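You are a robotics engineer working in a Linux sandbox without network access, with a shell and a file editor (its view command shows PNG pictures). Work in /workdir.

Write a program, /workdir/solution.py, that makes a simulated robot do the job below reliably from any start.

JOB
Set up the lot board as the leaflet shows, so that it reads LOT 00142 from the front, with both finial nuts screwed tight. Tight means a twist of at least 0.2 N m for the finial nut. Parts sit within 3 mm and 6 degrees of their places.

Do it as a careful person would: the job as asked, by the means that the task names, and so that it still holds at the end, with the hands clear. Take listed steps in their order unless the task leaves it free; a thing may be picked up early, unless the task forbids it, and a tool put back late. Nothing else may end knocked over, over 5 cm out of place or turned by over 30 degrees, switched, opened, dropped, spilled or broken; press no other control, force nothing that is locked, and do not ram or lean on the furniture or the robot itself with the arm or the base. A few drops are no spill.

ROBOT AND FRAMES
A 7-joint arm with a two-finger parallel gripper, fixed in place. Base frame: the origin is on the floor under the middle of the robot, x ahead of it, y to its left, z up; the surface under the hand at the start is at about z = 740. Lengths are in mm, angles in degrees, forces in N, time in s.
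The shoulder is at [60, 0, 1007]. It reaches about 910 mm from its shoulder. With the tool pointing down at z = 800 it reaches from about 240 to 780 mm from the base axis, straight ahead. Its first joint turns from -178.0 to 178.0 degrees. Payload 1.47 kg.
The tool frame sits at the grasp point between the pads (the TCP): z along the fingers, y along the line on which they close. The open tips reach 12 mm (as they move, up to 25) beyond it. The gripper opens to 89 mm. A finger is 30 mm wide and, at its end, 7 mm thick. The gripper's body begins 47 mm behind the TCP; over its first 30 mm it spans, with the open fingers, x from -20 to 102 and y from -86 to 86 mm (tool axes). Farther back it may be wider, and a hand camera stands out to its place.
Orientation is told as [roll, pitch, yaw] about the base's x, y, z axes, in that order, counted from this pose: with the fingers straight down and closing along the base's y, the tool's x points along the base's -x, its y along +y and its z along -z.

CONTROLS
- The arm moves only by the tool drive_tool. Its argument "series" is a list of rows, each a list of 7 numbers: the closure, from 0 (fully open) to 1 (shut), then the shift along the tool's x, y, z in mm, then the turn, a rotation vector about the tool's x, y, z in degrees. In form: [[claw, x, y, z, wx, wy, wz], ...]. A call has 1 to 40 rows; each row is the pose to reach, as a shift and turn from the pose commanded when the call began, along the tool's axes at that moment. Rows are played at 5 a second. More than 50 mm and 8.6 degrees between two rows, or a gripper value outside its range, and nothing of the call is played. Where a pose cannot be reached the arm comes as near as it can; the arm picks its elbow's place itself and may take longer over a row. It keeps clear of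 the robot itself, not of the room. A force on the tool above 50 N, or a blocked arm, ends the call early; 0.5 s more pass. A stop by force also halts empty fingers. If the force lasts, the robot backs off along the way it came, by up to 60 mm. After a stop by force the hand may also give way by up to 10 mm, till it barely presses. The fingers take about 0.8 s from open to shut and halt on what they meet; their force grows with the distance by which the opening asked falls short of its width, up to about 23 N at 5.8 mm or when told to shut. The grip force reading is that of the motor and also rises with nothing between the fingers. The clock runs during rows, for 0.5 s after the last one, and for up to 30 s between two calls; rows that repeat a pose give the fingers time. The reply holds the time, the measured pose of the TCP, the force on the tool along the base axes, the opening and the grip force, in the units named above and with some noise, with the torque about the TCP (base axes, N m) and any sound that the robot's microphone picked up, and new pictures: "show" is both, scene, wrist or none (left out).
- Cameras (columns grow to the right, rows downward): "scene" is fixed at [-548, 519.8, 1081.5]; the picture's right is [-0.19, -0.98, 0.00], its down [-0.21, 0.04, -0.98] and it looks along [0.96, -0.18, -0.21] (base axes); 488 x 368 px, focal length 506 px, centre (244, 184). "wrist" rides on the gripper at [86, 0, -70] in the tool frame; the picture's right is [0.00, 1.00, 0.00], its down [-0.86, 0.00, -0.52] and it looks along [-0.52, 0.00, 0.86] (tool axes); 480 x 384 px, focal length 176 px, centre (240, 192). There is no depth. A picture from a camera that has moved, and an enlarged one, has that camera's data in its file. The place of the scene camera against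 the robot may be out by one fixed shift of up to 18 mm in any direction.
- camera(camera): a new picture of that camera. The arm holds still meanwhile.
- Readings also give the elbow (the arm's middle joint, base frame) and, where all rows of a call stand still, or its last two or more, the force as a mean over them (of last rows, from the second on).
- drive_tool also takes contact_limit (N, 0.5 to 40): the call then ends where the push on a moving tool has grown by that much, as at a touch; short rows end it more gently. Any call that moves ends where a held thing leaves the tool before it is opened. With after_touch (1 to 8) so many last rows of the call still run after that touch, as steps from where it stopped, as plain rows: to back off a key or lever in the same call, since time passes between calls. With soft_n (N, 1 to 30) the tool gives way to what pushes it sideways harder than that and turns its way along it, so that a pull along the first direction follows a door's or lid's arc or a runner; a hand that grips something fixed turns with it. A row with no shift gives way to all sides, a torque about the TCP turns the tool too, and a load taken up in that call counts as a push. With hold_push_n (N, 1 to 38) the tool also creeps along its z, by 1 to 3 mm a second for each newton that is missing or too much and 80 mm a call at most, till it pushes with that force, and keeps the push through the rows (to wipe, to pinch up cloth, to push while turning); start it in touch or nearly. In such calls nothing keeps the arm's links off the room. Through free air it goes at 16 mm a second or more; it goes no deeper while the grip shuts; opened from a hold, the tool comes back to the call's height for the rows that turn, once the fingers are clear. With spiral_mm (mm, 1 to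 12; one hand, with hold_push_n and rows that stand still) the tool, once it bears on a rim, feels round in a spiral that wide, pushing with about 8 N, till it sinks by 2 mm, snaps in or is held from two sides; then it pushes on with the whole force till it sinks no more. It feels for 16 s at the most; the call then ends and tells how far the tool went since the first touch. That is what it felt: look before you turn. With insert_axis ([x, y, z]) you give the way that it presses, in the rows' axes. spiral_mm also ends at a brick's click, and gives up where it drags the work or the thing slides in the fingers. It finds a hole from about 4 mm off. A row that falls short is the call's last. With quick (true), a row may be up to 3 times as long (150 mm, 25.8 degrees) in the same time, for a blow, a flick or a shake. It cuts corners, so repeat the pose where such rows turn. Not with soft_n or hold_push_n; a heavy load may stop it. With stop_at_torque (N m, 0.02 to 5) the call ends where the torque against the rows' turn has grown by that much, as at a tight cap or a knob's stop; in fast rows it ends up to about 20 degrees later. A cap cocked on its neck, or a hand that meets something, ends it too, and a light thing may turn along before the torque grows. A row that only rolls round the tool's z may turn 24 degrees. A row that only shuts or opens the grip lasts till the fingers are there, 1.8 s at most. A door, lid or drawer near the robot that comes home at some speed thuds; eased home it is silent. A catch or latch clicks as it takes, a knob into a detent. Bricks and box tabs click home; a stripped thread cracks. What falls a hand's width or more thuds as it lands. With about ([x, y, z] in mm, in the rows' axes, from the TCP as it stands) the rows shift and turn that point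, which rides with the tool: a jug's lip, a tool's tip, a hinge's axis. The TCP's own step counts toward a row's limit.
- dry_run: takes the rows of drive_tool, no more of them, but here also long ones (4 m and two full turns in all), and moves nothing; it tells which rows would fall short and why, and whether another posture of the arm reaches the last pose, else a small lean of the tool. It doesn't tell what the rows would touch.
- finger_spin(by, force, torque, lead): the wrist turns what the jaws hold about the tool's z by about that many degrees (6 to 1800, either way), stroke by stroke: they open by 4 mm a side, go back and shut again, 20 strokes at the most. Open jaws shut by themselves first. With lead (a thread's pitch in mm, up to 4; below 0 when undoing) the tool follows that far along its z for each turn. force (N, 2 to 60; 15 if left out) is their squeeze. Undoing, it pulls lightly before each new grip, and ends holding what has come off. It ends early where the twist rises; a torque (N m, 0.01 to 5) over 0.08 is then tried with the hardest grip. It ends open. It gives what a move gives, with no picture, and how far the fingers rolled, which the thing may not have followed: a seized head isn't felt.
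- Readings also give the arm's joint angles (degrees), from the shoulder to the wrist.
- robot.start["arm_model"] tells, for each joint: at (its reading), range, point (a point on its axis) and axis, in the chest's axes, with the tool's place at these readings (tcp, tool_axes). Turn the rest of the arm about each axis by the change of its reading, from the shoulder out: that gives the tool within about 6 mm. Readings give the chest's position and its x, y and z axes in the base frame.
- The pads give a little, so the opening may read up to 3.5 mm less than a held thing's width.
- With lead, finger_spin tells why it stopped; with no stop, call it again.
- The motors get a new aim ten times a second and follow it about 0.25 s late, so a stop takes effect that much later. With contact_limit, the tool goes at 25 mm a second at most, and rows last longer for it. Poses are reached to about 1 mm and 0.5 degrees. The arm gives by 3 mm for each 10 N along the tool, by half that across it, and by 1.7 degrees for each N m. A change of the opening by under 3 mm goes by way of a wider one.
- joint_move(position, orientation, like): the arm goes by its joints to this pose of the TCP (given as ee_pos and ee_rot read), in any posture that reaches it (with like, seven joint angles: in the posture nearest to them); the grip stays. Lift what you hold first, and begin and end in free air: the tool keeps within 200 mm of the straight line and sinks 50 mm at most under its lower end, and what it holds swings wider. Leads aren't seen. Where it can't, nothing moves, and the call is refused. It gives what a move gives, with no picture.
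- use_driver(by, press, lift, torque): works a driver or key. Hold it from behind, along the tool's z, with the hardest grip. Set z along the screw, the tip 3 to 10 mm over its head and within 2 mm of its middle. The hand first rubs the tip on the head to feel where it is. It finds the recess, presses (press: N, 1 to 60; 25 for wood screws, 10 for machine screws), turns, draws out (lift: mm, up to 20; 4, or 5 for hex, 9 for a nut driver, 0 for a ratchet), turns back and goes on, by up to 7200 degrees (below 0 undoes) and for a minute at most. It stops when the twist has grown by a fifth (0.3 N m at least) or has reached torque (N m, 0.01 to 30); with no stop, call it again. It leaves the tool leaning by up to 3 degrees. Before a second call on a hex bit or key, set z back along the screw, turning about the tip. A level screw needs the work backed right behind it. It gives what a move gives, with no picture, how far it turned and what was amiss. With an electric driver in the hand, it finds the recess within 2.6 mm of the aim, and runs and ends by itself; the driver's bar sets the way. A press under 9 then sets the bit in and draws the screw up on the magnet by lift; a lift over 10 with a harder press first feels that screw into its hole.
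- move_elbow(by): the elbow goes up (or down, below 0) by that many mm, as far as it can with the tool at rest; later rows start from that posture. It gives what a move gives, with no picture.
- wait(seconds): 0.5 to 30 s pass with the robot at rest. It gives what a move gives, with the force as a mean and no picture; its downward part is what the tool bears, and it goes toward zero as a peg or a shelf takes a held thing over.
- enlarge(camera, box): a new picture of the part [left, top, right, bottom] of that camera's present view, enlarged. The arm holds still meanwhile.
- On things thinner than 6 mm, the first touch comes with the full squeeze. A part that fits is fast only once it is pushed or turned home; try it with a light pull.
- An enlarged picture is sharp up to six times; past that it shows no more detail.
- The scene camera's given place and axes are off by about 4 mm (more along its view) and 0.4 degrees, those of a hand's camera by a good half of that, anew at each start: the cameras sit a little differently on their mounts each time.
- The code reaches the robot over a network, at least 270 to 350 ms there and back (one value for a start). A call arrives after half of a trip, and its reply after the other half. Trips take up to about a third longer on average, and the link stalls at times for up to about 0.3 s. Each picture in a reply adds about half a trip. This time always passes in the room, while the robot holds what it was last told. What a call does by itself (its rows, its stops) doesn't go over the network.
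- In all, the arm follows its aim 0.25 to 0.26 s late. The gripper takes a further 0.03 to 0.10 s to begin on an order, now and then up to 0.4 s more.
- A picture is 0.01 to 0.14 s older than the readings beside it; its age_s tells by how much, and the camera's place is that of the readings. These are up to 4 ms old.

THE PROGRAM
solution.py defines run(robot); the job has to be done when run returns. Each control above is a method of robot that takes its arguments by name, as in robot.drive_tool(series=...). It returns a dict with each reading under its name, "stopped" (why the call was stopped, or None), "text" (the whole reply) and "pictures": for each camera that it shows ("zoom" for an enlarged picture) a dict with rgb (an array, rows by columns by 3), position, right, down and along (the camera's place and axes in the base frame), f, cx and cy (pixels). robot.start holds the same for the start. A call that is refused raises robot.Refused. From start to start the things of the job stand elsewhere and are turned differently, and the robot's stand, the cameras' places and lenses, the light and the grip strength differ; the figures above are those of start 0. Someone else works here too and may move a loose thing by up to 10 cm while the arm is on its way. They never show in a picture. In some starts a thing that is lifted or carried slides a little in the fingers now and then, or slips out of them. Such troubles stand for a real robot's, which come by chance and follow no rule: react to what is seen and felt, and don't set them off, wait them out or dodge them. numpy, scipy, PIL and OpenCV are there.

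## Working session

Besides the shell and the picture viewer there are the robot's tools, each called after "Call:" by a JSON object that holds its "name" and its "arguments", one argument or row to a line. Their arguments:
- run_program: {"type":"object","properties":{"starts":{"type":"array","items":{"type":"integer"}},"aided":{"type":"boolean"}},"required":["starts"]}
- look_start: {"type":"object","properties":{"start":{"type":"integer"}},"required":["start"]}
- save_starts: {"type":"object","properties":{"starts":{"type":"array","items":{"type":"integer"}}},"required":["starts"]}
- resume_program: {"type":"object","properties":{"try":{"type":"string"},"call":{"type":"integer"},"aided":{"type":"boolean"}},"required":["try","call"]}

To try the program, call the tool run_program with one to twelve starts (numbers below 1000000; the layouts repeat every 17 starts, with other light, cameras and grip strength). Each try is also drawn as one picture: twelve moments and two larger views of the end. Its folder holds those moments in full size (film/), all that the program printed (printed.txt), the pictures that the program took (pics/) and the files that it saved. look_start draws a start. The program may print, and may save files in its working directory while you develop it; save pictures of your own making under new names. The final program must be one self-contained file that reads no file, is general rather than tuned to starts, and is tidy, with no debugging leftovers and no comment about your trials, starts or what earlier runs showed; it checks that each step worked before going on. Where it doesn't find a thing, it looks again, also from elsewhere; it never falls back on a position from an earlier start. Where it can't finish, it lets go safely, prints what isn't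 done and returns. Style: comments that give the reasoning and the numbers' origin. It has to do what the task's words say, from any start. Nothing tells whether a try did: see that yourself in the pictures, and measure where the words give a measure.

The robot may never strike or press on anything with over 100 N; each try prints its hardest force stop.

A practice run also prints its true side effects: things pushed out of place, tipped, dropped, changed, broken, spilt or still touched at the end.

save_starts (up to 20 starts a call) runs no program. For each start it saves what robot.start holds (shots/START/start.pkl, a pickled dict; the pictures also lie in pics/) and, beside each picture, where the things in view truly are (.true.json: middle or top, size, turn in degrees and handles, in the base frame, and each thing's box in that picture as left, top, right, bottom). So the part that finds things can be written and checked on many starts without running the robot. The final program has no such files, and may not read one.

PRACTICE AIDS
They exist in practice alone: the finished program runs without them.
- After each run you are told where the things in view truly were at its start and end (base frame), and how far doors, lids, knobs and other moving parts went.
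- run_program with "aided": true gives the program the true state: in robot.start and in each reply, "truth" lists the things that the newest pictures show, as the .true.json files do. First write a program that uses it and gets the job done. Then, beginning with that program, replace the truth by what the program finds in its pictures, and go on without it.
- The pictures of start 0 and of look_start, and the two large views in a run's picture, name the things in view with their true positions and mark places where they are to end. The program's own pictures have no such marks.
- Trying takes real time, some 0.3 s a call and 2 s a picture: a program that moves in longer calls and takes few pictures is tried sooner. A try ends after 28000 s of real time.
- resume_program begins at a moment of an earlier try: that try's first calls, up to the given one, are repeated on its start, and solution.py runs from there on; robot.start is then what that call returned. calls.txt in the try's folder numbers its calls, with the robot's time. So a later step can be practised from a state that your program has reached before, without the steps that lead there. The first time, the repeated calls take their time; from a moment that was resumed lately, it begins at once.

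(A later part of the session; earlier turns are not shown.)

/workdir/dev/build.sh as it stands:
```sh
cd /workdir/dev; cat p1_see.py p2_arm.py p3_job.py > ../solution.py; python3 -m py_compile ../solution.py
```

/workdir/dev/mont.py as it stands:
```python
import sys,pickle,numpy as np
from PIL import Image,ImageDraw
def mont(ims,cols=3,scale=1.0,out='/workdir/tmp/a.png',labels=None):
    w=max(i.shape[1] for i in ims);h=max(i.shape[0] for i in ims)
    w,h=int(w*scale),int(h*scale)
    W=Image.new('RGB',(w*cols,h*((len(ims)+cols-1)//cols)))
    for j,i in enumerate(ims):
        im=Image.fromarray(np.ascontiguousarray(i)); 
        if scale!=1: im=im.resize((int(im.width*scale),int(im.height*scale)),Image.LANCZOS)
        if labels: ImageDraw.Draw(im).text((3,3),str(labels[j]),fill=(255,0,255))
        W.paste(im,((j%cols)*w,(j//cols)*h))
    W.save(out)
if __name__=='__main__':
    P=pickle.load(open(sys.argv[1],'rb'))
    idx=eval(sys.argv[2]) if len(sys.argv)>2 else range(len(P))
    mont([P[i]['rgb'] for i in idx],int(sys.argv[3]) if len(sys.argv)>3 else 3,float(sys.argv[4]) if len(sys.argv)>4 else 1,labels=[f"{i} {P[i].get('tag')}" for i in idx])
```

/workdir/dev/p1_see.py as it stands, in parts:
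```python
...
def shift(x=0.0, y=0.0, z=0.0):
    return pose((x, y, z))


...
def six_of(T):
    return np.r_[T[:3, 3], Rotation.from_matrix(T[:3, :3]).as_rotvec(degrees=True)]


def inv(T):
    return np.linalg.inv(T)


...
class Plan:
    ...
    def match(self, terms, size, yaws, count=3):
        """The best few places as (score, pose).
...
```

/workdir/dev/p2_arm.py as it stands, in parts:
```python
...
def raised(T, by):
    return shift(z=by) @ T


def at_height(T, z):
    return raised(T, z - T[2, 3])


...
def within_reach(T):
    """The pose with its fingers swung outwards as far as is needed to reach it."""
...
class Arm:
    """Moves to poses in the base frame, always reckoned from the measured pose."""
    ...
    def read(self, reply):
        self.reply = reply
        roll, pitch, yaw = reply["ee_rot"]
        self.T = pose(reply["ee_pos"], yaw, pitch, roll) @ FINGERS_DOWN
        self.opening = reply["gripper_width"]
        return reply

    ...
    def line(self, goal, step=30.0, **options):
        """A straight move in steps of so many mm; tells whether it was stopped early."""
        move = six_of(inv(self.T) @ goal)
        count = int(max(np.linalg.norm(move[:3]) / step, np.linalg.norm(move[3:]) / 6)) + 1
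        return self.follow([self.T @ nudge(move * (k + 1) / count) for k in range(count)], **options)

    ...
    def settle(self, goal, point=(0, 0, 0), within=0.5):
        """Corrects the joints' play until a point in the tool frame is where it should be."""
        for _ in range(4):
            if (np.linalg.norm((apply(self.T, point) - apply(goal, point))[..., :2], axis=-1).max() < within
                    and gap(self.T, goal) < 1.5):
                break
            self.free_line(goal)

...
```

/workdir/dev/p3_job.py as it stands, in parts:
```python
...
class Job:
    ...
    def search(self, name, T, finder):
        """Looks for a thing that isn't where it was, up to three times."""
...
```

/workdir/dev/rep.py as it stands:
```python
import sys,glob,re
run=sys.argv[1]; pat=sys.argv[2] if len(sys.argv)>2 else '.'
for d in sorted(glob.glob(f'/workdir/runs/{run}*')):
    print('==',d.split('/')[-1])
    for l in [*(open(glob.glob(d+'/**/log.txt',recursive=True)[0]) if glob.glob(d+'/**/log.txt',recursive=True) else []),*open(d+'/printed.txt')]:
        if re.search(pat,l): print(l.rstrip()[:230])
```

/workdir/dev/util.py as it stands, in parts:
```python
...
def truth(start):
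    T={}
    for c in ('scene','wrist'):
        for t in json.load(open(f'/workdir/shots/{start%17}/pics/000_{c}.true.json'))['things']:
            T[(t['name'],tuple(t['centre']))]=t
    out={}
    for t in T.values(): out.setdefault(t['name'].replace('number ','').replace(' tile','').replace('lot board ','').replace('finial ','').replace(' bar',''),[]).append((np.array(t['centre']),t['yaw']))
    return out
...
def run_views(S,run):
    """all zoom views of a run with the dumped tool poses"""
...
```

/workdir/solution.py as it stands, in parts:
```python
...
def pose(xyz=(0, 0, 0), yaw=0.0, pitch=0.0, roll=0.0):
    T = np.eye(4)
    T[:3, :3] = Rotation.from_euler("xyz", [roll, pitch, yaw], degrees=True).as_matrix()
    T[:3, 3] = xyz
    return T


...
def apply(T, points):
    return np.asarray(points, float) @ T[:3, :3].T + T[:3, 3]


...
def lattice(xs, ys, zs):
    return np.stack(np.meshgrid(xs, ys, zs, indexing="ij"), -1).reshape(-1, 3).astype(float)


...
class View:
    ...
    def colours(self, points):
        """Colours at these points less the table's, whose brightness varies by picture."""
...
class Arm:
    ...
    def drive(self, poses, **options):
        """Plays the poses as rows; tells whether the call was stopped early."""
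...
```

```bash
cd /workdir
for s in 42 43 44 45 46 47 48 49 50 51 53; do python3 dev/rep.py 013_start$s | grep -v '^ *File\|^    \|^$\|Traceback\|During' | (head -1; tail -7) | cut -c1-170; done
```

```text
== 013_start42
  held header bar [0.28, 0.67, -1.39, 0.0, -0.02, 0.0] 0.37 21.9 true [9.64, -0.51, 0.3, -0.35]
  frame [505.46, -123.69, 740.0, -89.15] 0.84 [0.61, 0.32, -0.02]
  held header bar [0.72, -0.2, 1.03, -0.0, 0.73, -0.0] 0.4 21.9 true [8.77, -0.41, 0.51, 0.05]
  aim [[-0.44, 0.55], [0.29, 0.56]]
  lowered 40.98 [0.0, -0.5, -0.7] [-0.02, -0.01, 0.01]
  held header bar [0.6, -0.11, -0.23, -0.0, 0.57, -0.0] 0.39 21.9 true [9.37, -0.29, 0.0, 0.0]
NOT DONE: the bar didn't go on
== 013_start43
== 013_start44
 4.44, 0.0] 1.0 5.9 true [0.35, 0.32, -5.7, -0.0]
  frame [344.97, 434.64, 740.0, -61.1] 0.86 [0.44, -0.11, -0.03]
  held tile 2 [1.33, 0.1, -14.02, -0.0, 5.2, -0.0] 1.0 5.9 true [0.2, 0.04, -8.9, 0.1]
  aim [[-0.17, -0.13], [-0.23, -0.17]]
  lowered 9.3 [-0.3, 0.8, -0.7] [-0.03, 0.0, 0.01]
NOT DONE: the tile didn't go in
== 013_start45
  held header bar [0.96, 1.17, 0.39, 0.0, 0.43, -0.0] 0.37 21.9 true [8.7, -0.48, 0.8, 0.1]
  frame [369.79, 462.06, 740.0, -50.97] 0.86 [1.13, 0.21, -0.14]
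  held header bar [1.19, -0.02, -0.29, -0.0, 0.87, -0.0] 0.39 21.9 true [9.05, -0.86, -0.79, 0.1]
  aim [[0.25, 0.05], [-0.04, -0.19]]
  lowered 41.06 [0.4, -0.1, 0.5] [0.04, -0.01, 0.01]
  held header bar [0.96, 0.31, -1.16, 0.0, 0.53, 0.0] 0.35 21.9 true [8.92, -0.49, -0.09, 0.15]
NOT DONE: the bar didn't go on
== 013_start46
  held finial nut [-0.68, -0.1, -0.53, 0.0, 0.21, 0.0] 1.0 25.0 true [0.04, 0.01, 0.2, 60.2]
  frame [406.57, 355.23, 740.0, -41.38] 0.99 [-0.97, -0.26, 0.02]
  held finial nut [-0.37, -0.75, -0.35, 0.0, 0.25, -0.0] 1.0 25.0 true [-0.25, -0.55, -0.2, 59.6]
  stud [-0.02, 0.16] 1.0
  aim [[0.0, 0.11]]
  lowered 11.4 [-0.3, -0.4, 0.1] [-0.01, 0.01, -0.04]
NOT DONE: the nut didn't go on
== 013_start47
== 013_start48
== 013_start49
== 013_start50
1.78, -0.15, 0.3, 0.3]
  frame [354.48, 468.54, 740.0, 132.06] 0.69 [-0.09, 0.45, -0.02]
  held tile 2 [0.64, 0.43, -1.72, -0.0, -0.01, -0.0] 1.0 6.0 true [1.44, 0.46, -0.5, -0.2]
  aim [[0.08, -0.23], [0.32, -0.01]]
  lowered 42.1 [0.7, -1.1, 0.1] [-0.07, -0.09, -0.02]
NOT DONE: the tile didn't go in
== 013_start51
== 013_start53
```

```bash
cd /workdir && ls runs/013_start43 runs/013_start44; cat dev/rep.py; for s in 43 47 48 51 53; do echo == $s; tail -n 9 $(find runs/013_start$s -name log.txt) | cut -c1-170; echo; done
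```

```text
runs/013_start43:
calls.txt
dump.pkl
film
film.png
log.txt
pics
printed.txt
solution.py

runs/013_start44:
calls.txt
dump.pkl
film
film.png
log.txt
pics
printed.txt
solution.py
import sys,glob,re
run=sys.argv[1]; pat=sys.argv[2] if len(sys.argv)>2 else '.'
for d in sorted(glob.glob(f'/workdir/runs/{run}*')):
    print('==',d.split('/')[-1])
    for l in [*(open(glob.glob(d+'/**/log.txt',recursive=True)[0]) if glob.glob(d+'/**/log.txt',recursive=True) else []),*open(d+'/printed.txt')]:
        if re.search(pat,l): print(l.rstrip()[:230])
== 43
 holder [193.37, 591.19, 740.0, 138.1] 3 [('7', -56), ('0', 1), ('4', 57)]
calibrate [460.52, 416.95, 740.0, -40.44] 0.62 [-1.88, 0.55, 5.47, -0.09, 0.07, -0.03] 0.44
found again frame
calibrate [457.79, 416.42, 740.0, -40.62] 0.51 [-5.57, 12.85, 8.53, 1.89, 0.91, 0.38] 0.66
 holder [658.29, 178.06, 740.0, 116.78] 0.53 [('0', -84), ('9', -27), ('2', 28), ('1', 84)]
ink 0.26 False
  grip tile 0 [2.12, 42.65, 168.12, 2.32, 308.46, 3.1] 2.12 roll -107.58 -83.14
  measure tile 0 [695.96, 103.95, 746.0, -63.22] 1.0 1.0 [-0.87, 0.23, 0.0] true [2.64, -3.53, 0.0, -0.78]
  measure tile 0 [694.63, 105.9, 746.0, -63.22] 0.29 0.0 [-2.34, -0.31, 0.0] true [4.98, -3.22, 0.0, -0.78]

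== 47
  measure tile 0 [710.33, -67.67, 746.0, -63.53] 1.0 1.0 [-0.71, -0.25, -0.0] true [-0.3, 0.9, 0.0, -0.47]
rooms 1 [24.48, 36.33, 36.33, 36.33]
  measure tile 0 [711.05, -68.6, 746.0, -63.53] 1.0 0.96 [1.16, 0.23, -0.0] true [-1.46, 0.67, 0.0, -0.47]
  gripped 5.8 [-0.2, 0.18, 0.4, -0.0, -0.1, -0.03]
  held tile 0 [2.77, -0.75, -7.73, -0.0, 0.07, -0.0] 1.0 5.8 true [-0.97, 0.26, -5.5, 0.5]
  frame [443.96, 276.65, 740.0, 147.19] 0.72 [-0.23, -0.36, -0.07]
  held tile 0 [-3.56, 0.22, 2.52, -0.0, 1.3, -0.0] 0.91 5.8 true [-0.58, -0.18, -7.5, -0.1]
  aim [[-0.61, 0.33], [-0.57, 0.38]]
  lowered 8.3 [0.4, 2.7, 0.6] [0.05, -0.03, 0.02]

== 48
calibrate [406.98, 433.39, 740.0, -51.8] 0.87 [-1.21, -4.19, 3.23, -0.11, -0.2, -0.1] 0.83
 holder [655.38, 183.21, 740.0, 115.15] 0.72 [('0', -84), ('9', -28), ('2', 28), ('1', 84)]
ink 0.28 False
  grip tile 0 [29.07, 302.08, 302.36, 302.52, 303.14, 291.39] 29.07 roll -105.52 -67.32
  measure tile 0 [691.49, 107.42, 746.0, -64.85] 1.0 1.0 [-0.05, 0.47, 0.0] true [0.6, 0.28, 0.0, -0.15]
rooms 3 [13.82, 20.76, 20.87, 20.87]
  measure tile 0 [691.08, 107.81, 746.0, -64.85] 1.0 1.0 [-0.52, -0.21, 0.0] true [1.12, 0.49, 0.0, -0.15]
  gripped 6.0 [-0.2, -0.07, -0.9, 0.2, -0.2, -0.05]
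  held tile 0 [2.04, -0.62, -1.41, 0.0, 0.95, -0.0] 1.0 6.0 true [0.29, 0.18, 1.1, -0.3]

== 51
  frame [365.33, 341.61, 740.0, -50.3] 0.85 [0.47, -0.41, -0.03]
  held tile 4 [-1.66, 0.13, 4.23, 0.0, -0.86, 0.0] 0.69 5.9 true [0.65, -0.28, -0.51, 0.0]
  aim [[-0.36, 0.08], [-0.46, -0.01]]
  lowered -0.2 [0.0, -0.7, 1.8] [-0.01, -0.02, -0.02]
 holder [611.98, 91.23, 740.0, 140.89] 0.7 [('9', -28), ('2', 27)]
ink 0.17 False
  grip tile 2 [2.48, 1.52, 2.93, 1.96, 3.7, 2.74] 1.52 roll 50.63 85.94
  measure tile 2 [590.78, 108.82, 746.0, -39.11] 1.0 1.0 [-0.54, 0.27, 0.0] true [0.69, -0.49, 0.0, 0.11]
  measure tile 2 [590.96, 108.78, 746.0, -39.11] 0.93 0.11 [0.17, 0.09, 0.0] true [0.52, -0.59, 0.0, 0.11]

== 53
  frame [369.56, 277.07, 740.0, 66.19] 0.86 [-0.02, 0.11, 0.03]
  held tile 4 [-0.73, -0.21, -0.53, 0.0, -0.0, -0.0] 1.0 5.8 true [-0.08, -0.18, 0.0, -0.4]
  aim [[-0.1, 0.08], [-0.04, 0.06]]
  lowered 0.1 [1.4, 0.3, 0.6] [-0.03, -0.04, 0.02]
 holder [559.03, 113.96, 740.0, 137.16] 0.59 [('9', -29), ('2', 26)]
ink 0.16 False
  grip tile 2 [71.76, 0.87, 73.1, 1.31, 74.47, 2.08] 0.87 roll 58.18 -19.71
  measure tile 2 [539.81, 132.08, 746.0, -42.84] 1.0 0.91 [-0.42, 0.21, -0.0] true [-0.54, -0.61, 0.0, -0.16]
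  measure tile 2 [539.04, 132.51, 746.0, -42.84] 0.89 0.06 [-0.86, -0.21, -0.0] true [0.32, -0.4, 0.0, -0.16]
```

```bash
cd /workdir && cat > dev/rep.py <<'E'
import sys,glob,re,os
run=sys.argv[1]; pat=sys.argv[2] if len(sys.argv)>2 else '.'
for d in sorted(glob.glob(f'/workdir/runs/{run}*')):
    print('==',d.split('/')[-1])
    L=(open(d+'/log.txt').read().split('\n') if os.path.exists(d+'/log.txt') else [])+open(d+'/printed.txt').read().split('\n')
    for l in L:
        if re.search(pat,l): print(l.replace(', ',',').replace('.0,',',').replace('.0]',']')[:200])
E
python3 - <<'E'
import glob,re,pickle,numpy as np
# true in-hand offsets
for d in sorted(glob.glob('/workdir/runs/013*/log.txt')):
    out=[]
    for l in open(d):
        m=re.match(r'  held (.*?) \[.*true \[(.*)\]',l)
        if m:
            v=[float(x) for x in m[2].split(',')]
            if max(abs(np.array(v[:3])))>2.2: out.append((m[1][-3:],[round(x) for x in v[:3]]))
    print(d.split('/')[3],out)
E
python3 dev/rep.py 013_start52 'spin|stud|nut|lowered'; python3 dev/rep.py 013_start42 'bar'; python3 dev/rep.py 013_start44 'tile 2'
```

```text
013_start42 [('e 1', [1, 1, -4]), ('e 1', [1, 0, -4]), ('bar', [10, -1, 0]), ('bar', [9, 0, 1]), ('bar', [9, 0, 0])]
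013_start43 []
013_start44 [('e 0', [0, 0, -5]), ('e 2', [0, 0, -6]), ('e 2', [0, 0, -9])]
013_start45 [('bar', [9, 0, 1]), ('bar', [9, -1, -1]), ('bar', [9, 0, 0])]
013_start46 []
013_start47 [('e 0', [-1, 0, -6]), ('e 0', [-1, 0, -8])]
013_start48 []
013_start50 []
013_start51 [('e 0', [2, 0, -7]), ('e 0', [1, -1, -6])]
013_start52 [('e 2', [-1, 0, -5])]
013_start53 []
== 013_start52
survey 3 frame [389.13,422.79,740,157.12] bar [393.89,122.27,740,133.26] nuts [450.71,190.64,740,-0] [150.71,451.64,740,-0] leaflet [447.71,574.64,740,-45]
  lowered -0.1 [0.9,-0.8,1.2] [0.06,0.03,0]
  lowered 0.0 [-0.3,0.3,-0.7] [-0.01,-0.01,0.03]
  lowered 0.3 [0.1,-0.5,1.2] [-0.01,0.06,-0.01]
  lowered 0.2 [-0.3,-0.4,0.7] [0.02,-0.02,0.03]
  lowered 5.1 [-0.1,-0.5,0.2] [0.01,0,-0.03]
  lowered 0.06 [-1.1,-0.6,0.8] [-0.08,-0.05,0.13]
  grip finial nut [34.34,141.96,218.06,75.35,7.64,1.46] 0.04 roll -3.99 None
  measure finial nut [446.93,188.43,740,-0] 0.92 1.0 [-3.78,-2.21,0] true [0.07,-0.43,0,158]
  measure finial nut [447.19,188.28,740,-0] 0.97 1.0 [0.27,-0.15,0] true [-0.19,-0.28,0,158]
  held finial nut [0.18,-0.2,-0.61,-0,-0.45,-0] 0.99 25.5 true [0.08,-0.15,-0.1,158.3]
  held finial nut [-0.78,-0.34,-0.5,-0,-0.25,-0] 0.97 25.5 true [-0.87,-0.04,-0.3,161.4]
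  stud [-0.09,0.11] 0.95
  lowered 7.6 [-0.2,-0.1,0.3] [-0.01,0,0.02]
  spin : [-0.11,-0.13,0.17]|ft_torque: [-0.02,0,0.01]|gripper_width: 38.8|finger_force: 0.0|joint angles: [52.5,26.9,-17.1,93.9,9.6,60.9,175.3]|elbow: [179.3,131.9,1244.8]|chest position: [-0.1,0,1006
  spin : [0.11,-0.2,-0.07]|ft_torque: [0,0.01,0.01]|gripper_width: 38.8|finger_force: 0.0|joint angles: [47.6,26.1,-10.9,94.7,6.2,59.7,158]|elbow: [186.9,119.1,1245.9]|chest position: [-0.1,0,1006.8]|
  spin : [-0.23,-0.15,-0.14]|ft_torque: [0,-0.02,0.02]|gripper_width: 39.5|finger_force: 0.1|joint angles: [29.7,26.1,10.5,94.9,-4.8,59.5,30.7]|elbow: [206.8,93,1246.4]|chest position: [-0.1,0,1006.8]
  grip finial nut [1.13,1.29,1.46,9.24,84.92,233.92] 0.96 roll -86.36 None
  measure finial nut [148.9,450.01,740,-0] 1.0 1.0 [-1.81,-1.63,0] true [-0.9,-0.01,0,75]
  measure finial nut [148.8,449.97,740,-0] 0.96 1.0 [-0.1,-0.04,0] true [-0.8,0.03,0,75]
  held finial nut [0.43,0,-1.12,0,0.51,-0] 1.0 26.0 true [-0.04,-0.36,0.2,75]
  held finial nut [-1.22,-0.27,-0.05,0,0.81,-0] 0.99 26.0 true [0.12,-0.35,0.4,75]
  stud [-0.13,-0.23] 1.0
  lowered 7.4 [1,1.2,-1.6] [0,0.04,0]
  spin : [-0.06,-0.1,0.36]|ft_torque: [-0.01,0.02,0.04]|gripper_width: 39.7|finger_force: 0.1|joint angles: [58.5,13.3,9.6,112.3,-1.9,54.8,162.8]|elbow: [116.3,106.9,1278.1]|chest position: [-0.1,0,10
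  spin : [-0.08,0.16,0.01]|ft_torque: [-0.02,0.01,-0.02]|gripper_width: 40.4|finger_force: 0.1|joint angles: [55.2,13.4,13.4,113.2,-3.9,53.5,154.5]|elbow: [117.2,104.2,1280.7]|chest position: [-0.1,0,
  spin : [0.14,0.06,-0.06]|ft_torque: [0,0.03,0.01]|gripper_width: 40.4|finger_force: 0.0|joint angles: [52.7,13.7,16.1,113,-4.8,53.9,132.7]|elbow: [121.6,103.6,1281]|chest position: [-0.1,0,1006.8]|c
== 013_start42
survey 4 frame [506.85,-121.45,740,-88.84] bar [384.6,-70.56,740,96.76] nuts [291,-247.91,740,-0] [327,124.09,740,-0] leaflet [654,-169.91,740,-72]
  measure header bar [383.44,-71.74,740,96.42] 0.49 0.99 [-1.04,1.29,-0.35] true [8.73,-0.54,0,-0.42]
  grip header bar [105.3,4.67] 4.67 roll -106.85 72.19
  measure header bar [383.94,-71.82,740,96.42] 0.49 0.69 [-0.13,-0.48,0] true [8.87,-0.05,0,-0.42]
  measure header bar [383.62,-71.84,740,96.43] 0.4 0.75 [0.01,0.32,0.01] true [8.85,-0.38,0,-0.43]
  held header bar [0.28,0.67,-1.39,0,-0.02,0] 0.37 21.9 true [9.64,-0.51,0.3,-0.35]
  held header bar [0.72,-0.2,1.03,-0,0.73,-0] 0.4 21.9 true [8.77,-0.41,0.51,0.05]
  held header bar [0.6,-0.11,-0.23,-0,0.57,-0] 0.39 21.9 true [9.37,-0.29,0,0]
NOT DONE: the bar didn't go on
== 013_start44
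  grip tile 2 [1.81,2.19,2.25,2.64,27.72,3.41] 1.81 roll -89.79 -72.73
  measure tile 2 [589.2,215.76,746,-68.16] 1.0 1.0 [-1.24,0.31,-0] true [1.01,0.46,0,0.16]
  measure tile 2 [589.15,214.96,746,-68.16] 1.0 1.0 [0.73,-0.35,-0] true [0.28,0.81,0,0.16]
  held tile 2 [2.26,0.13,-10.59,-0,4.44,0] 1.0 5.9 true [0.35,0.32,-5.7,-0]
  held tile 2 [1.33,0.1,-14.02,-0,5.2,-0] 1.0 5.9 true [0.2,0.04,-8.9,0.1]
```

```bash
cd /workdir/dev
head -4 ../runs/013_start43/log.txt; python3 - <<'E'
from util import *
import sys; sys.path.insert(0,'/workdir')
import solution as S
np.set_printoptions(precision=2,suppress=True)
V=run_views(S,'013_start43')
W=[v for v in V if abs(v.tool[2,3]-1170)>3][:8]
V2=run_views(S,'013_start51'); V3=run_views(S,'013_start53')
for VV,s in((V2,51),(V3,53)):
    c,yaw=truth(s)['two'][0]; T=S.pose((*c[:2],746),yaw)
    for v in VV[-4:-2]:
        col=v.colours(S.apply(T,S.lattice(np.arange(-17,18,6),[0],[72]))); print(np.degrees(np.arctan2(col[:,2],col[:,1])),np.hypot(col[:,1],col[:,2]),v.optics.tint)
mont([v.rgb for v in W]+[v.rgb for v in V2[-4:-2]+V3[-4:-2]],4,0.68)
E
```

```text
survey 4 frame [462.13, 420.55, 740.0, -40.5] bar [343.91, 272.38, 740.0, 141.41] nuts [493.44, 116.1, 740.0, -0.0] [247.44, 446.1, 740.0, -0.0] leaflet [562.44, 503.1, 740.0, -45.0]
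walls (np.float64(-134.5), 548)
 holder [663.79, 178.78, 740.0, 116.07] 4 [('0', -85), ('9', -28), ('2', 29), ('1', 85)]
 holder [193.37, 591.19, 740.0, 138.1] 3 [('7', -56), ('0', 1), ('4', 57)]
[45.45 46.73 48.11 49.03 48.16 51.01] [0.44 0.47 0.5  0.51 0.52 0.54] [5.02 0.11 0.23]
[29.1  31.54 33.5  32.92 33.67 38.04] [0.32 0.32 0.35 0.35 0.37 0.42] [5.02 0.11 0.23]
[38.2  40.98 44.33 43.13 44.05 46.31] [0.38 0.41 0.44 0.45 0.47 0.49] [4.89 0.13 0.26]
[32.92 30.34 33.09 30.18 31.92 35.03] [0.35 0.36 0.37 0.36 0.39 0.42] [4.89 0.13 0.26]
```

View /workdir/tmp/a.png

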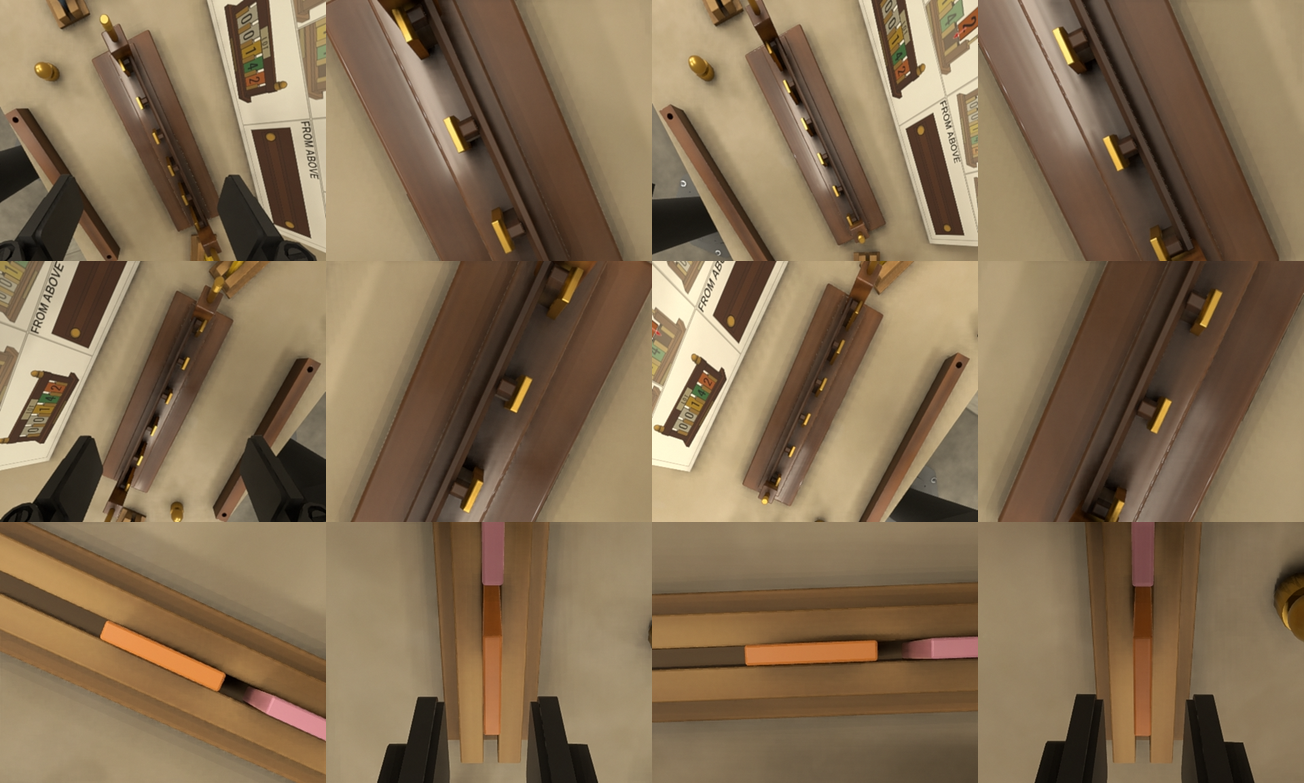

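```bash
cd /workdir && tail -n 4 runs/013_start50/calls.txt; tail -n 3 runs/013_start46/calls.txt; tail -n 3 runs/013_start48/calls.txt; cat > dev/exp.sh <<'E'
cd /workdir/dev; cat p1_see.py p2_arm.py $1 > ../solution.py; python3 -m py_compile ../solution.py
E
cat > dev/e1.py <<'E'
DUMP=[]
def run(robot):
    arm=Arm(robot); arm.claw=1.0
    T0=arm.T.copy(); z0=T0[2,3]
    def rep(tag):
        r=arm.reply; print(tag,'down',round(z0-arm.T[2,3],1),'xy',six_of(inv(T0)@arm.T)[[0,1,3,4,5]].round(1),r['wrist_force'],round(r['time_s']-t0,1),(r['stopped'] or '')[:150])
    for dx,dy in ((0,0),(-3.2,0),(0.6,0),(-1.5,1.8)):
        for opt in (dict(contact_limit=5),dict(contact_limit=10),dict(contact_limit=8,soft_n=1)):
            S=T0@shift(dx,dy,0); arm.line(S,5); arm.settle(S,within=0.3); t0=arm.reply['time_s']
            try: arm.line(raised(S,-24),2,**opt)
            except Trouble as e: print(e)
            rep(f'{dx},{dy} {opt}')
            arm.line(at_height(arm.T,z0),5)
E
sh dev/exp.sh e1.py
```

```text
157 340.1 s enlarge
158 344.2 s drive_tool
159 345.3 s drive_tool
160 347.1 s drive_tool
225 433.2 s drive_tool
226 434.2 s drive_tool
227 435.8 s drive_tool
54 116.0 s drive_tool
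55 116.3 s enlarge
56 120.0 s drive_tool
```

Call:
{"name": "resume_program", "arguments": {
  "try": "013_start50",
  "call": 159
}}

```text
start 50: the program ran to its end; ended at 452 s after 65 calls; force stops 0; side effects: lb two is still touched; picture: runs/014_start50/film.png
truly, at the start (base frame, mm): lot board frame middle [355.0, 469.0, 809.0], turned 132.0 degrees; number zero tile middle [172.0, 674.0, 782.0], turned -53.0 degrees; number zero tile middle [703.0, 216.0, 782.0], turned -15.0 degrees; number one tile middle [541.0, 260.0, 782.0], turned -15.0 degrees; number four tile middle [139.0, 719.0, 782.0], turned -53.0 degrees; number two tile middle [595.0, 245.0, 782.0], turned -15.0 degrees; header bar middle [267.0, 367.0, 754.0], turned -48.0 degrees; finial nut middle [97.0, 528.0, 757.0], turned 120.0 degrees; finial nut middle [482.0, 304.0, 757.0], turned 135.0 degrees; number nine tile middle [649.0, 231.0, 782.0], turned -15.0 degrees; tile holder middle [622.0, 238.0, 752.0], turned -15.0 degrees
truly, at the end (base frame, mm): lot board frame middle [355.0, 469.0, 809.0], turned 132.0 degrees; number zero tile middle [389.0, 432.0, 800.0], turned 132.0 degrees; number zero tile middle [422.0, 395.0, 800.0], turned 132.0 degrees; number one tile middle [355.0, 469.0, 800.0], turned 132.0 degrees; number two tile middle [289.0, 543.0, 852.0], turned 132.0 degrees; header bar middle [267.0, 367.0, 754.0], turned -48.0 degrees; finial nut middle [97.0, 528.0, 757.0], turned 120.0 degrees; finial nut middle [482.0, 304.0, 757.0], turned 135.0 degrees; number seven tile middle [206.0, 629.0, 782.0], turned -53.0 degrees; tile holder middle [172.0, 674.0, 752.0], turned -53.0 degrees; leaflet middle [576.0, 679.0,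 873.0], turned -61.0 degrees
0,0 {'contact_limit': 5} down 25.1 xy [-0.8 -0.  -0.  -0.3 -0. ] [1.4, -1.6, -0.7] 3.5 
0,0 {'contact_limit': 10} down 23.5 xy [-0.7 -0.2 -0.2 -0.4 -0. ] [2.3, -0.5, 1.1] 3.4 
0,0 {'contact_limit': 8, 'soft_n': 1} down 25.0 xy [-1.   0.2  0.1 -0.1 -0. ] [0.6, 0.3, -0.8] 3.4 
-3.2,0 {'contact_limit': 5} down 23.3 xy [-2.1  0.2  0.  -0.1 -0. ] [-1.7, 1.7, 0.2] 3.3 
-3.2,0 {'contact_limit': 10} down 22.9 xy [-2.3  0.3  0.1  0.2  0.2] [-2.3, 2.4, 1.3] 3.4 
-3.2,0 {'contact_limit': 8, 'soft_n': 1} down 23.7 xy [-2.4  0.5 -0.2  0.2 -0.3] [-1.1, 0.3, -0.2] 3.3 
0.6,0 {'contact_limit': 5} down 23.8 xy [-0.7 -0.2 -0.3 -0.2 -0.3] [1.9, -0.7, 0.3] 3.5 
0.6,0 {'contact_limit': 10} down 23.5 xy [-0.6 -0.  -0.2 -0.4 -0.2] [2.4, -0.4, 0.7] 3.2 
0.6,0 {'contact_limit': 8, 'soft_n': 1} down 24.7 xy [-1.5  0.  -0.3 -0.6 -0.3] [-0.3, 1.2, 0.0] 3.4 
-1.5,1.8 {'contact_limit': 5} down 23.2 xy [-1.5  0.9  0.2  0.1  0.1] [-0.6, 0.2, 0.4] 3.2 
-1.5,1.8 {'contact_limit': 10} down 24.2 xy [-1.6  1.5  0.1  0.3  0. ] [-0.9, -1.9, -0.4] 3.5 
-1.5,1.8 {'contact_limit': 8, 'soft_n': 1} down 25.2 xy [-2.2  1.3  0.1 -0.1 -0.1] [-0.6, 0.0, -0.2] 3.5
```

```bash
cd /workdir
cat > dev/e1.py <<'E'
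DUMP=[]
def run(robot):
    arm=Arm(robot); arm.claw=1.0
    T0=arm.T.copy(); z0=T0[2,3]; print(z0)
    def rep(tag):
        r=arm.reply; print(tag,'down',round(z0-arm.T[2,3],1),'xy',six_of(inv(T0)@arm.T)[[0,1,3,4]].round(1),r['wrist_force'],round(r['time_s']-t0,1),(r['stopped'] or '')[:30])
    for dx,dy in ((0,0),(1,0),(-1,0),(0,1),(0,-1),(2,0),(0,-2.5)):
        for opt in (dict(contact_limit=8),dict(contact_limit=8,soft_n=1.5)):
            S=T0@shift(dx,dy,0); arm.line(S,5); arm.settle(S,within=0.3); t0=arm.reply['time_s']
            try: arm.line(raised(S,-15),1,**opt)
            except Trouble as e: print(e)
            rep(f'{dx},{dy} {list(opt)[-1][:4]}')
            if z0-arm.T[2,3]<7 and 'soft_n' in opt:
                t0=arm.reply['time_s']; arm.drive([arm.T]*3,hold_push_n=8,spiral_mm=3); rep('   spiral'); print('   ',arm.reply['text'].split('\n')[0][:200])
            arm.line(at_height(arm.T,z0),3)
    print(arm.reply['text'])
E
sh dev/exp.sh e1.py
```

```text
(no output)
```

Call:
{"name": "resume_program", "arguments": {
  "try": "013_start46",
  "call": 226
}}

```text
start 46: the program ran to its end; ended at 588 s after 75 calls; force stops 0; side effects: lb finial is still touched; picture: runs/015_start46/film.png
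truly, at the start (base frame, mm): lot board frame middle [408.0, 355.0, 809.0], turned -41.0 degrees; number zero tile middle [225.0, 579.0, 782.0], turned -35.0 degrees; number zero tile middle [690.0, 94.0, 782.0], turned -50.0 degrees; number one tile middle [582.0, 222.0, 782.0], turned -50.0 degrees; number four tile middle [179.0, 611.0, 782.0], turned -35.0 degrees; number two tile middle [618.0, 179.0, 782.0], turned -50.0 degrees; header bar middle [387.0, 216.0, 754.0], turned -43.0 degrees; finial nut middle [156.0, 458.0, 757.0], turned 59.0 degrees; finial nut middle [587.0, 102.0, 757.0], turned 132.0 degrees; number seven tile middle [271.0, 547.0, 782.0], turned -35.0 degrees; tile holder middle [225.0, 579.0, 752.0], turned -35.0 degrees
truly, at the end (base frame, mm): lot board frame middle [405.0, 359.0, 809.0], turned -42.0 degrees; number zero tile middle [368.0, 392.0, 800.0], turned -42.0 degrees; number zero tile middle [330.0, 426.0, 800.0], turned -42.0 degrees; number one tile middle [405.0, 359.0, 800.0], turned -42.0 degrees; number four tile middle [443.0, 325.0, 800.0], turned -42.0 degrees; number two tile middle [479.0, 293.0, 800.0], turned -42.0 degrees; header bar middle [406.0, 359.0, 852.0], turned -42.0 degrees; finial nut middle [300.0, 457.0, 903.0], turned -56.0 degrees; finial nut middle [587.0, 102.0, 757.0], turned 132.0 degrees; number seven tile middle [271.0, 547.0, 782.0], turned -35.0 degrees; tile holder middle [225.0, 579.0, 752.0], turned -35.0 degrees; leaflet middle [652.0, 429.0, 873.0], turned -29.0 degrees
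909.6
0,0 cont down 5.0 xy [ 1.4 -0.1 -0.2 -0.4] [1.2, -1.4, -0.6] 3.0 stopped in row 11: the force o
0,0 soft down 5.5 xy [ 1.   0.  -0.   0.1] [-0.8, -0.4, -1.3] 2.9 stopped in row 10: the force o
   spiral down 9.4 xy [1.  0.5 0.5 1.2] [9.2, -8.8, 8.5] 17.6 
    time_s: 465.2
1,0 cont down 3.9 xy [ 0.6 -0.7  0.2  0.2] [-0.3, -0.4, 0.7] 3.1 stopped in row 11: the force o
1,0 soft down 3.8 xy [ 1.2 -0.6 -0.4 -0.1] [-0.1, -0.3, 0.5] 3.0 stopped in row 11: the force o
   spiral down 9.1 xy [-1.9  3.1 -0.  -0.1] [0.6, 1.1, 1.3] 7.2 stopped in row 3: it sank and 
    time_s: 488.3
-1,0 cont down 5.7 xy [-2. -0. -0.  0.] [-0.6, 0.4, -0.1] 3.2 stopped in row 11: the force o
-1,0 soft down 9.4 xy [-2.8  0.7 -0.   0. ] [-0.8, 0.3, 0.4] 3.7 stopped in row 15: the force o
0,1 cont down 3.6 xy [ 0.3  1.4 -0.   0. ] [1.3, 0.8, 0.7] 2.9 stopped in row 10: the force o
0,1 soft down 3.9 xy [-0.4  0.   0.2 -0.1] [-0.2, 0.4, 0.2] 2.9 stopped in row 11: the force o
   spiral down 9.5 xy [-3.2  2.   0.   0.1] [1.0, 0.0, 1.0] 5.4 stopped in row 3: it sank and 
    time_s: 525.1
0,-1 cont down 3.8 xy [-0.7 -1.4  0.2  0. ] [-0.2, -0.3, 1.1] 3.2 stopped in row 12: the force o
0,-1 soft down 3.8 xy [-0.1 -1.4 -0.3  0.2] [-0.7, -0.4, -1.0] 2.9 stopped in row 11: the force o
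   spiral down 9.4 xy [-3.6 -0.1 -0.   0.3] [0.2, -0.3, 0.1] 4.7 stopped in row 3: it sank and 
    time_s: 545.3
2,0 cont down 3.8 xy [ 2.1 -0.5 -0.1 -0.2] [0.0, -0.5, -0.4] 3.0 stopped in row 11: the force o
2,0 soft down 3.8 xy [ 2.  -0.6  0.1 -0. ] [-0.2, -0.4, 0.6] 2.8 stopped in row 10: the force o
   spiral down 9.5 xy [-3.7  1.4 -0.1 -0. ] [-0.8, 0.1, 0.2] 5.6 stopped in row 3: it sank and 
    time_s: 561.9
0,-2.5 cont down 4.0 xy [-0.4 -2.9  0.  -0.2] [-1.1, 0.1, 1.5] 2.9 stopped in row 10: the force o
0,-2.5 soft down 3.7 xy [-0.4 -3.2 -0.1  0.4] [-0.4, -0.5, 1.0] 2.9 stopped in row 11: the force o
   spiral down 9.2 xy [-4.4 -2.4  0.1  0.4] [0.3, 0.8, 0.0] 5.5 stopped in row 3: it sank and 
    time_s: 585.8
time_s: 587.5
ee_pos: [299.6, 452.7, 904.7]
ee_rot: [0.3, 0.4, 138.7]
wrist_force: [1.4, -1.5, -12.6]
ft_torque: [0.08, -0.03, -0.04]
gripper_width: 25.3
finger_force: 27.8
joint angles: [60.2, 11.9, 2.1, 112.7, -1.0, 55.7, 104.2]
elbow: [115.4, 98.2, 1284.1]
joints allow a turn about the tool's z of: [70.0, -320.0]
chest position: [-0.1, 0.2, 1007.2]
chest axes: [[1.0, 0.0, -0.0002], [0.0, 1.0, -0.0001], [0.0002, 0.0001, 1.0]]
```

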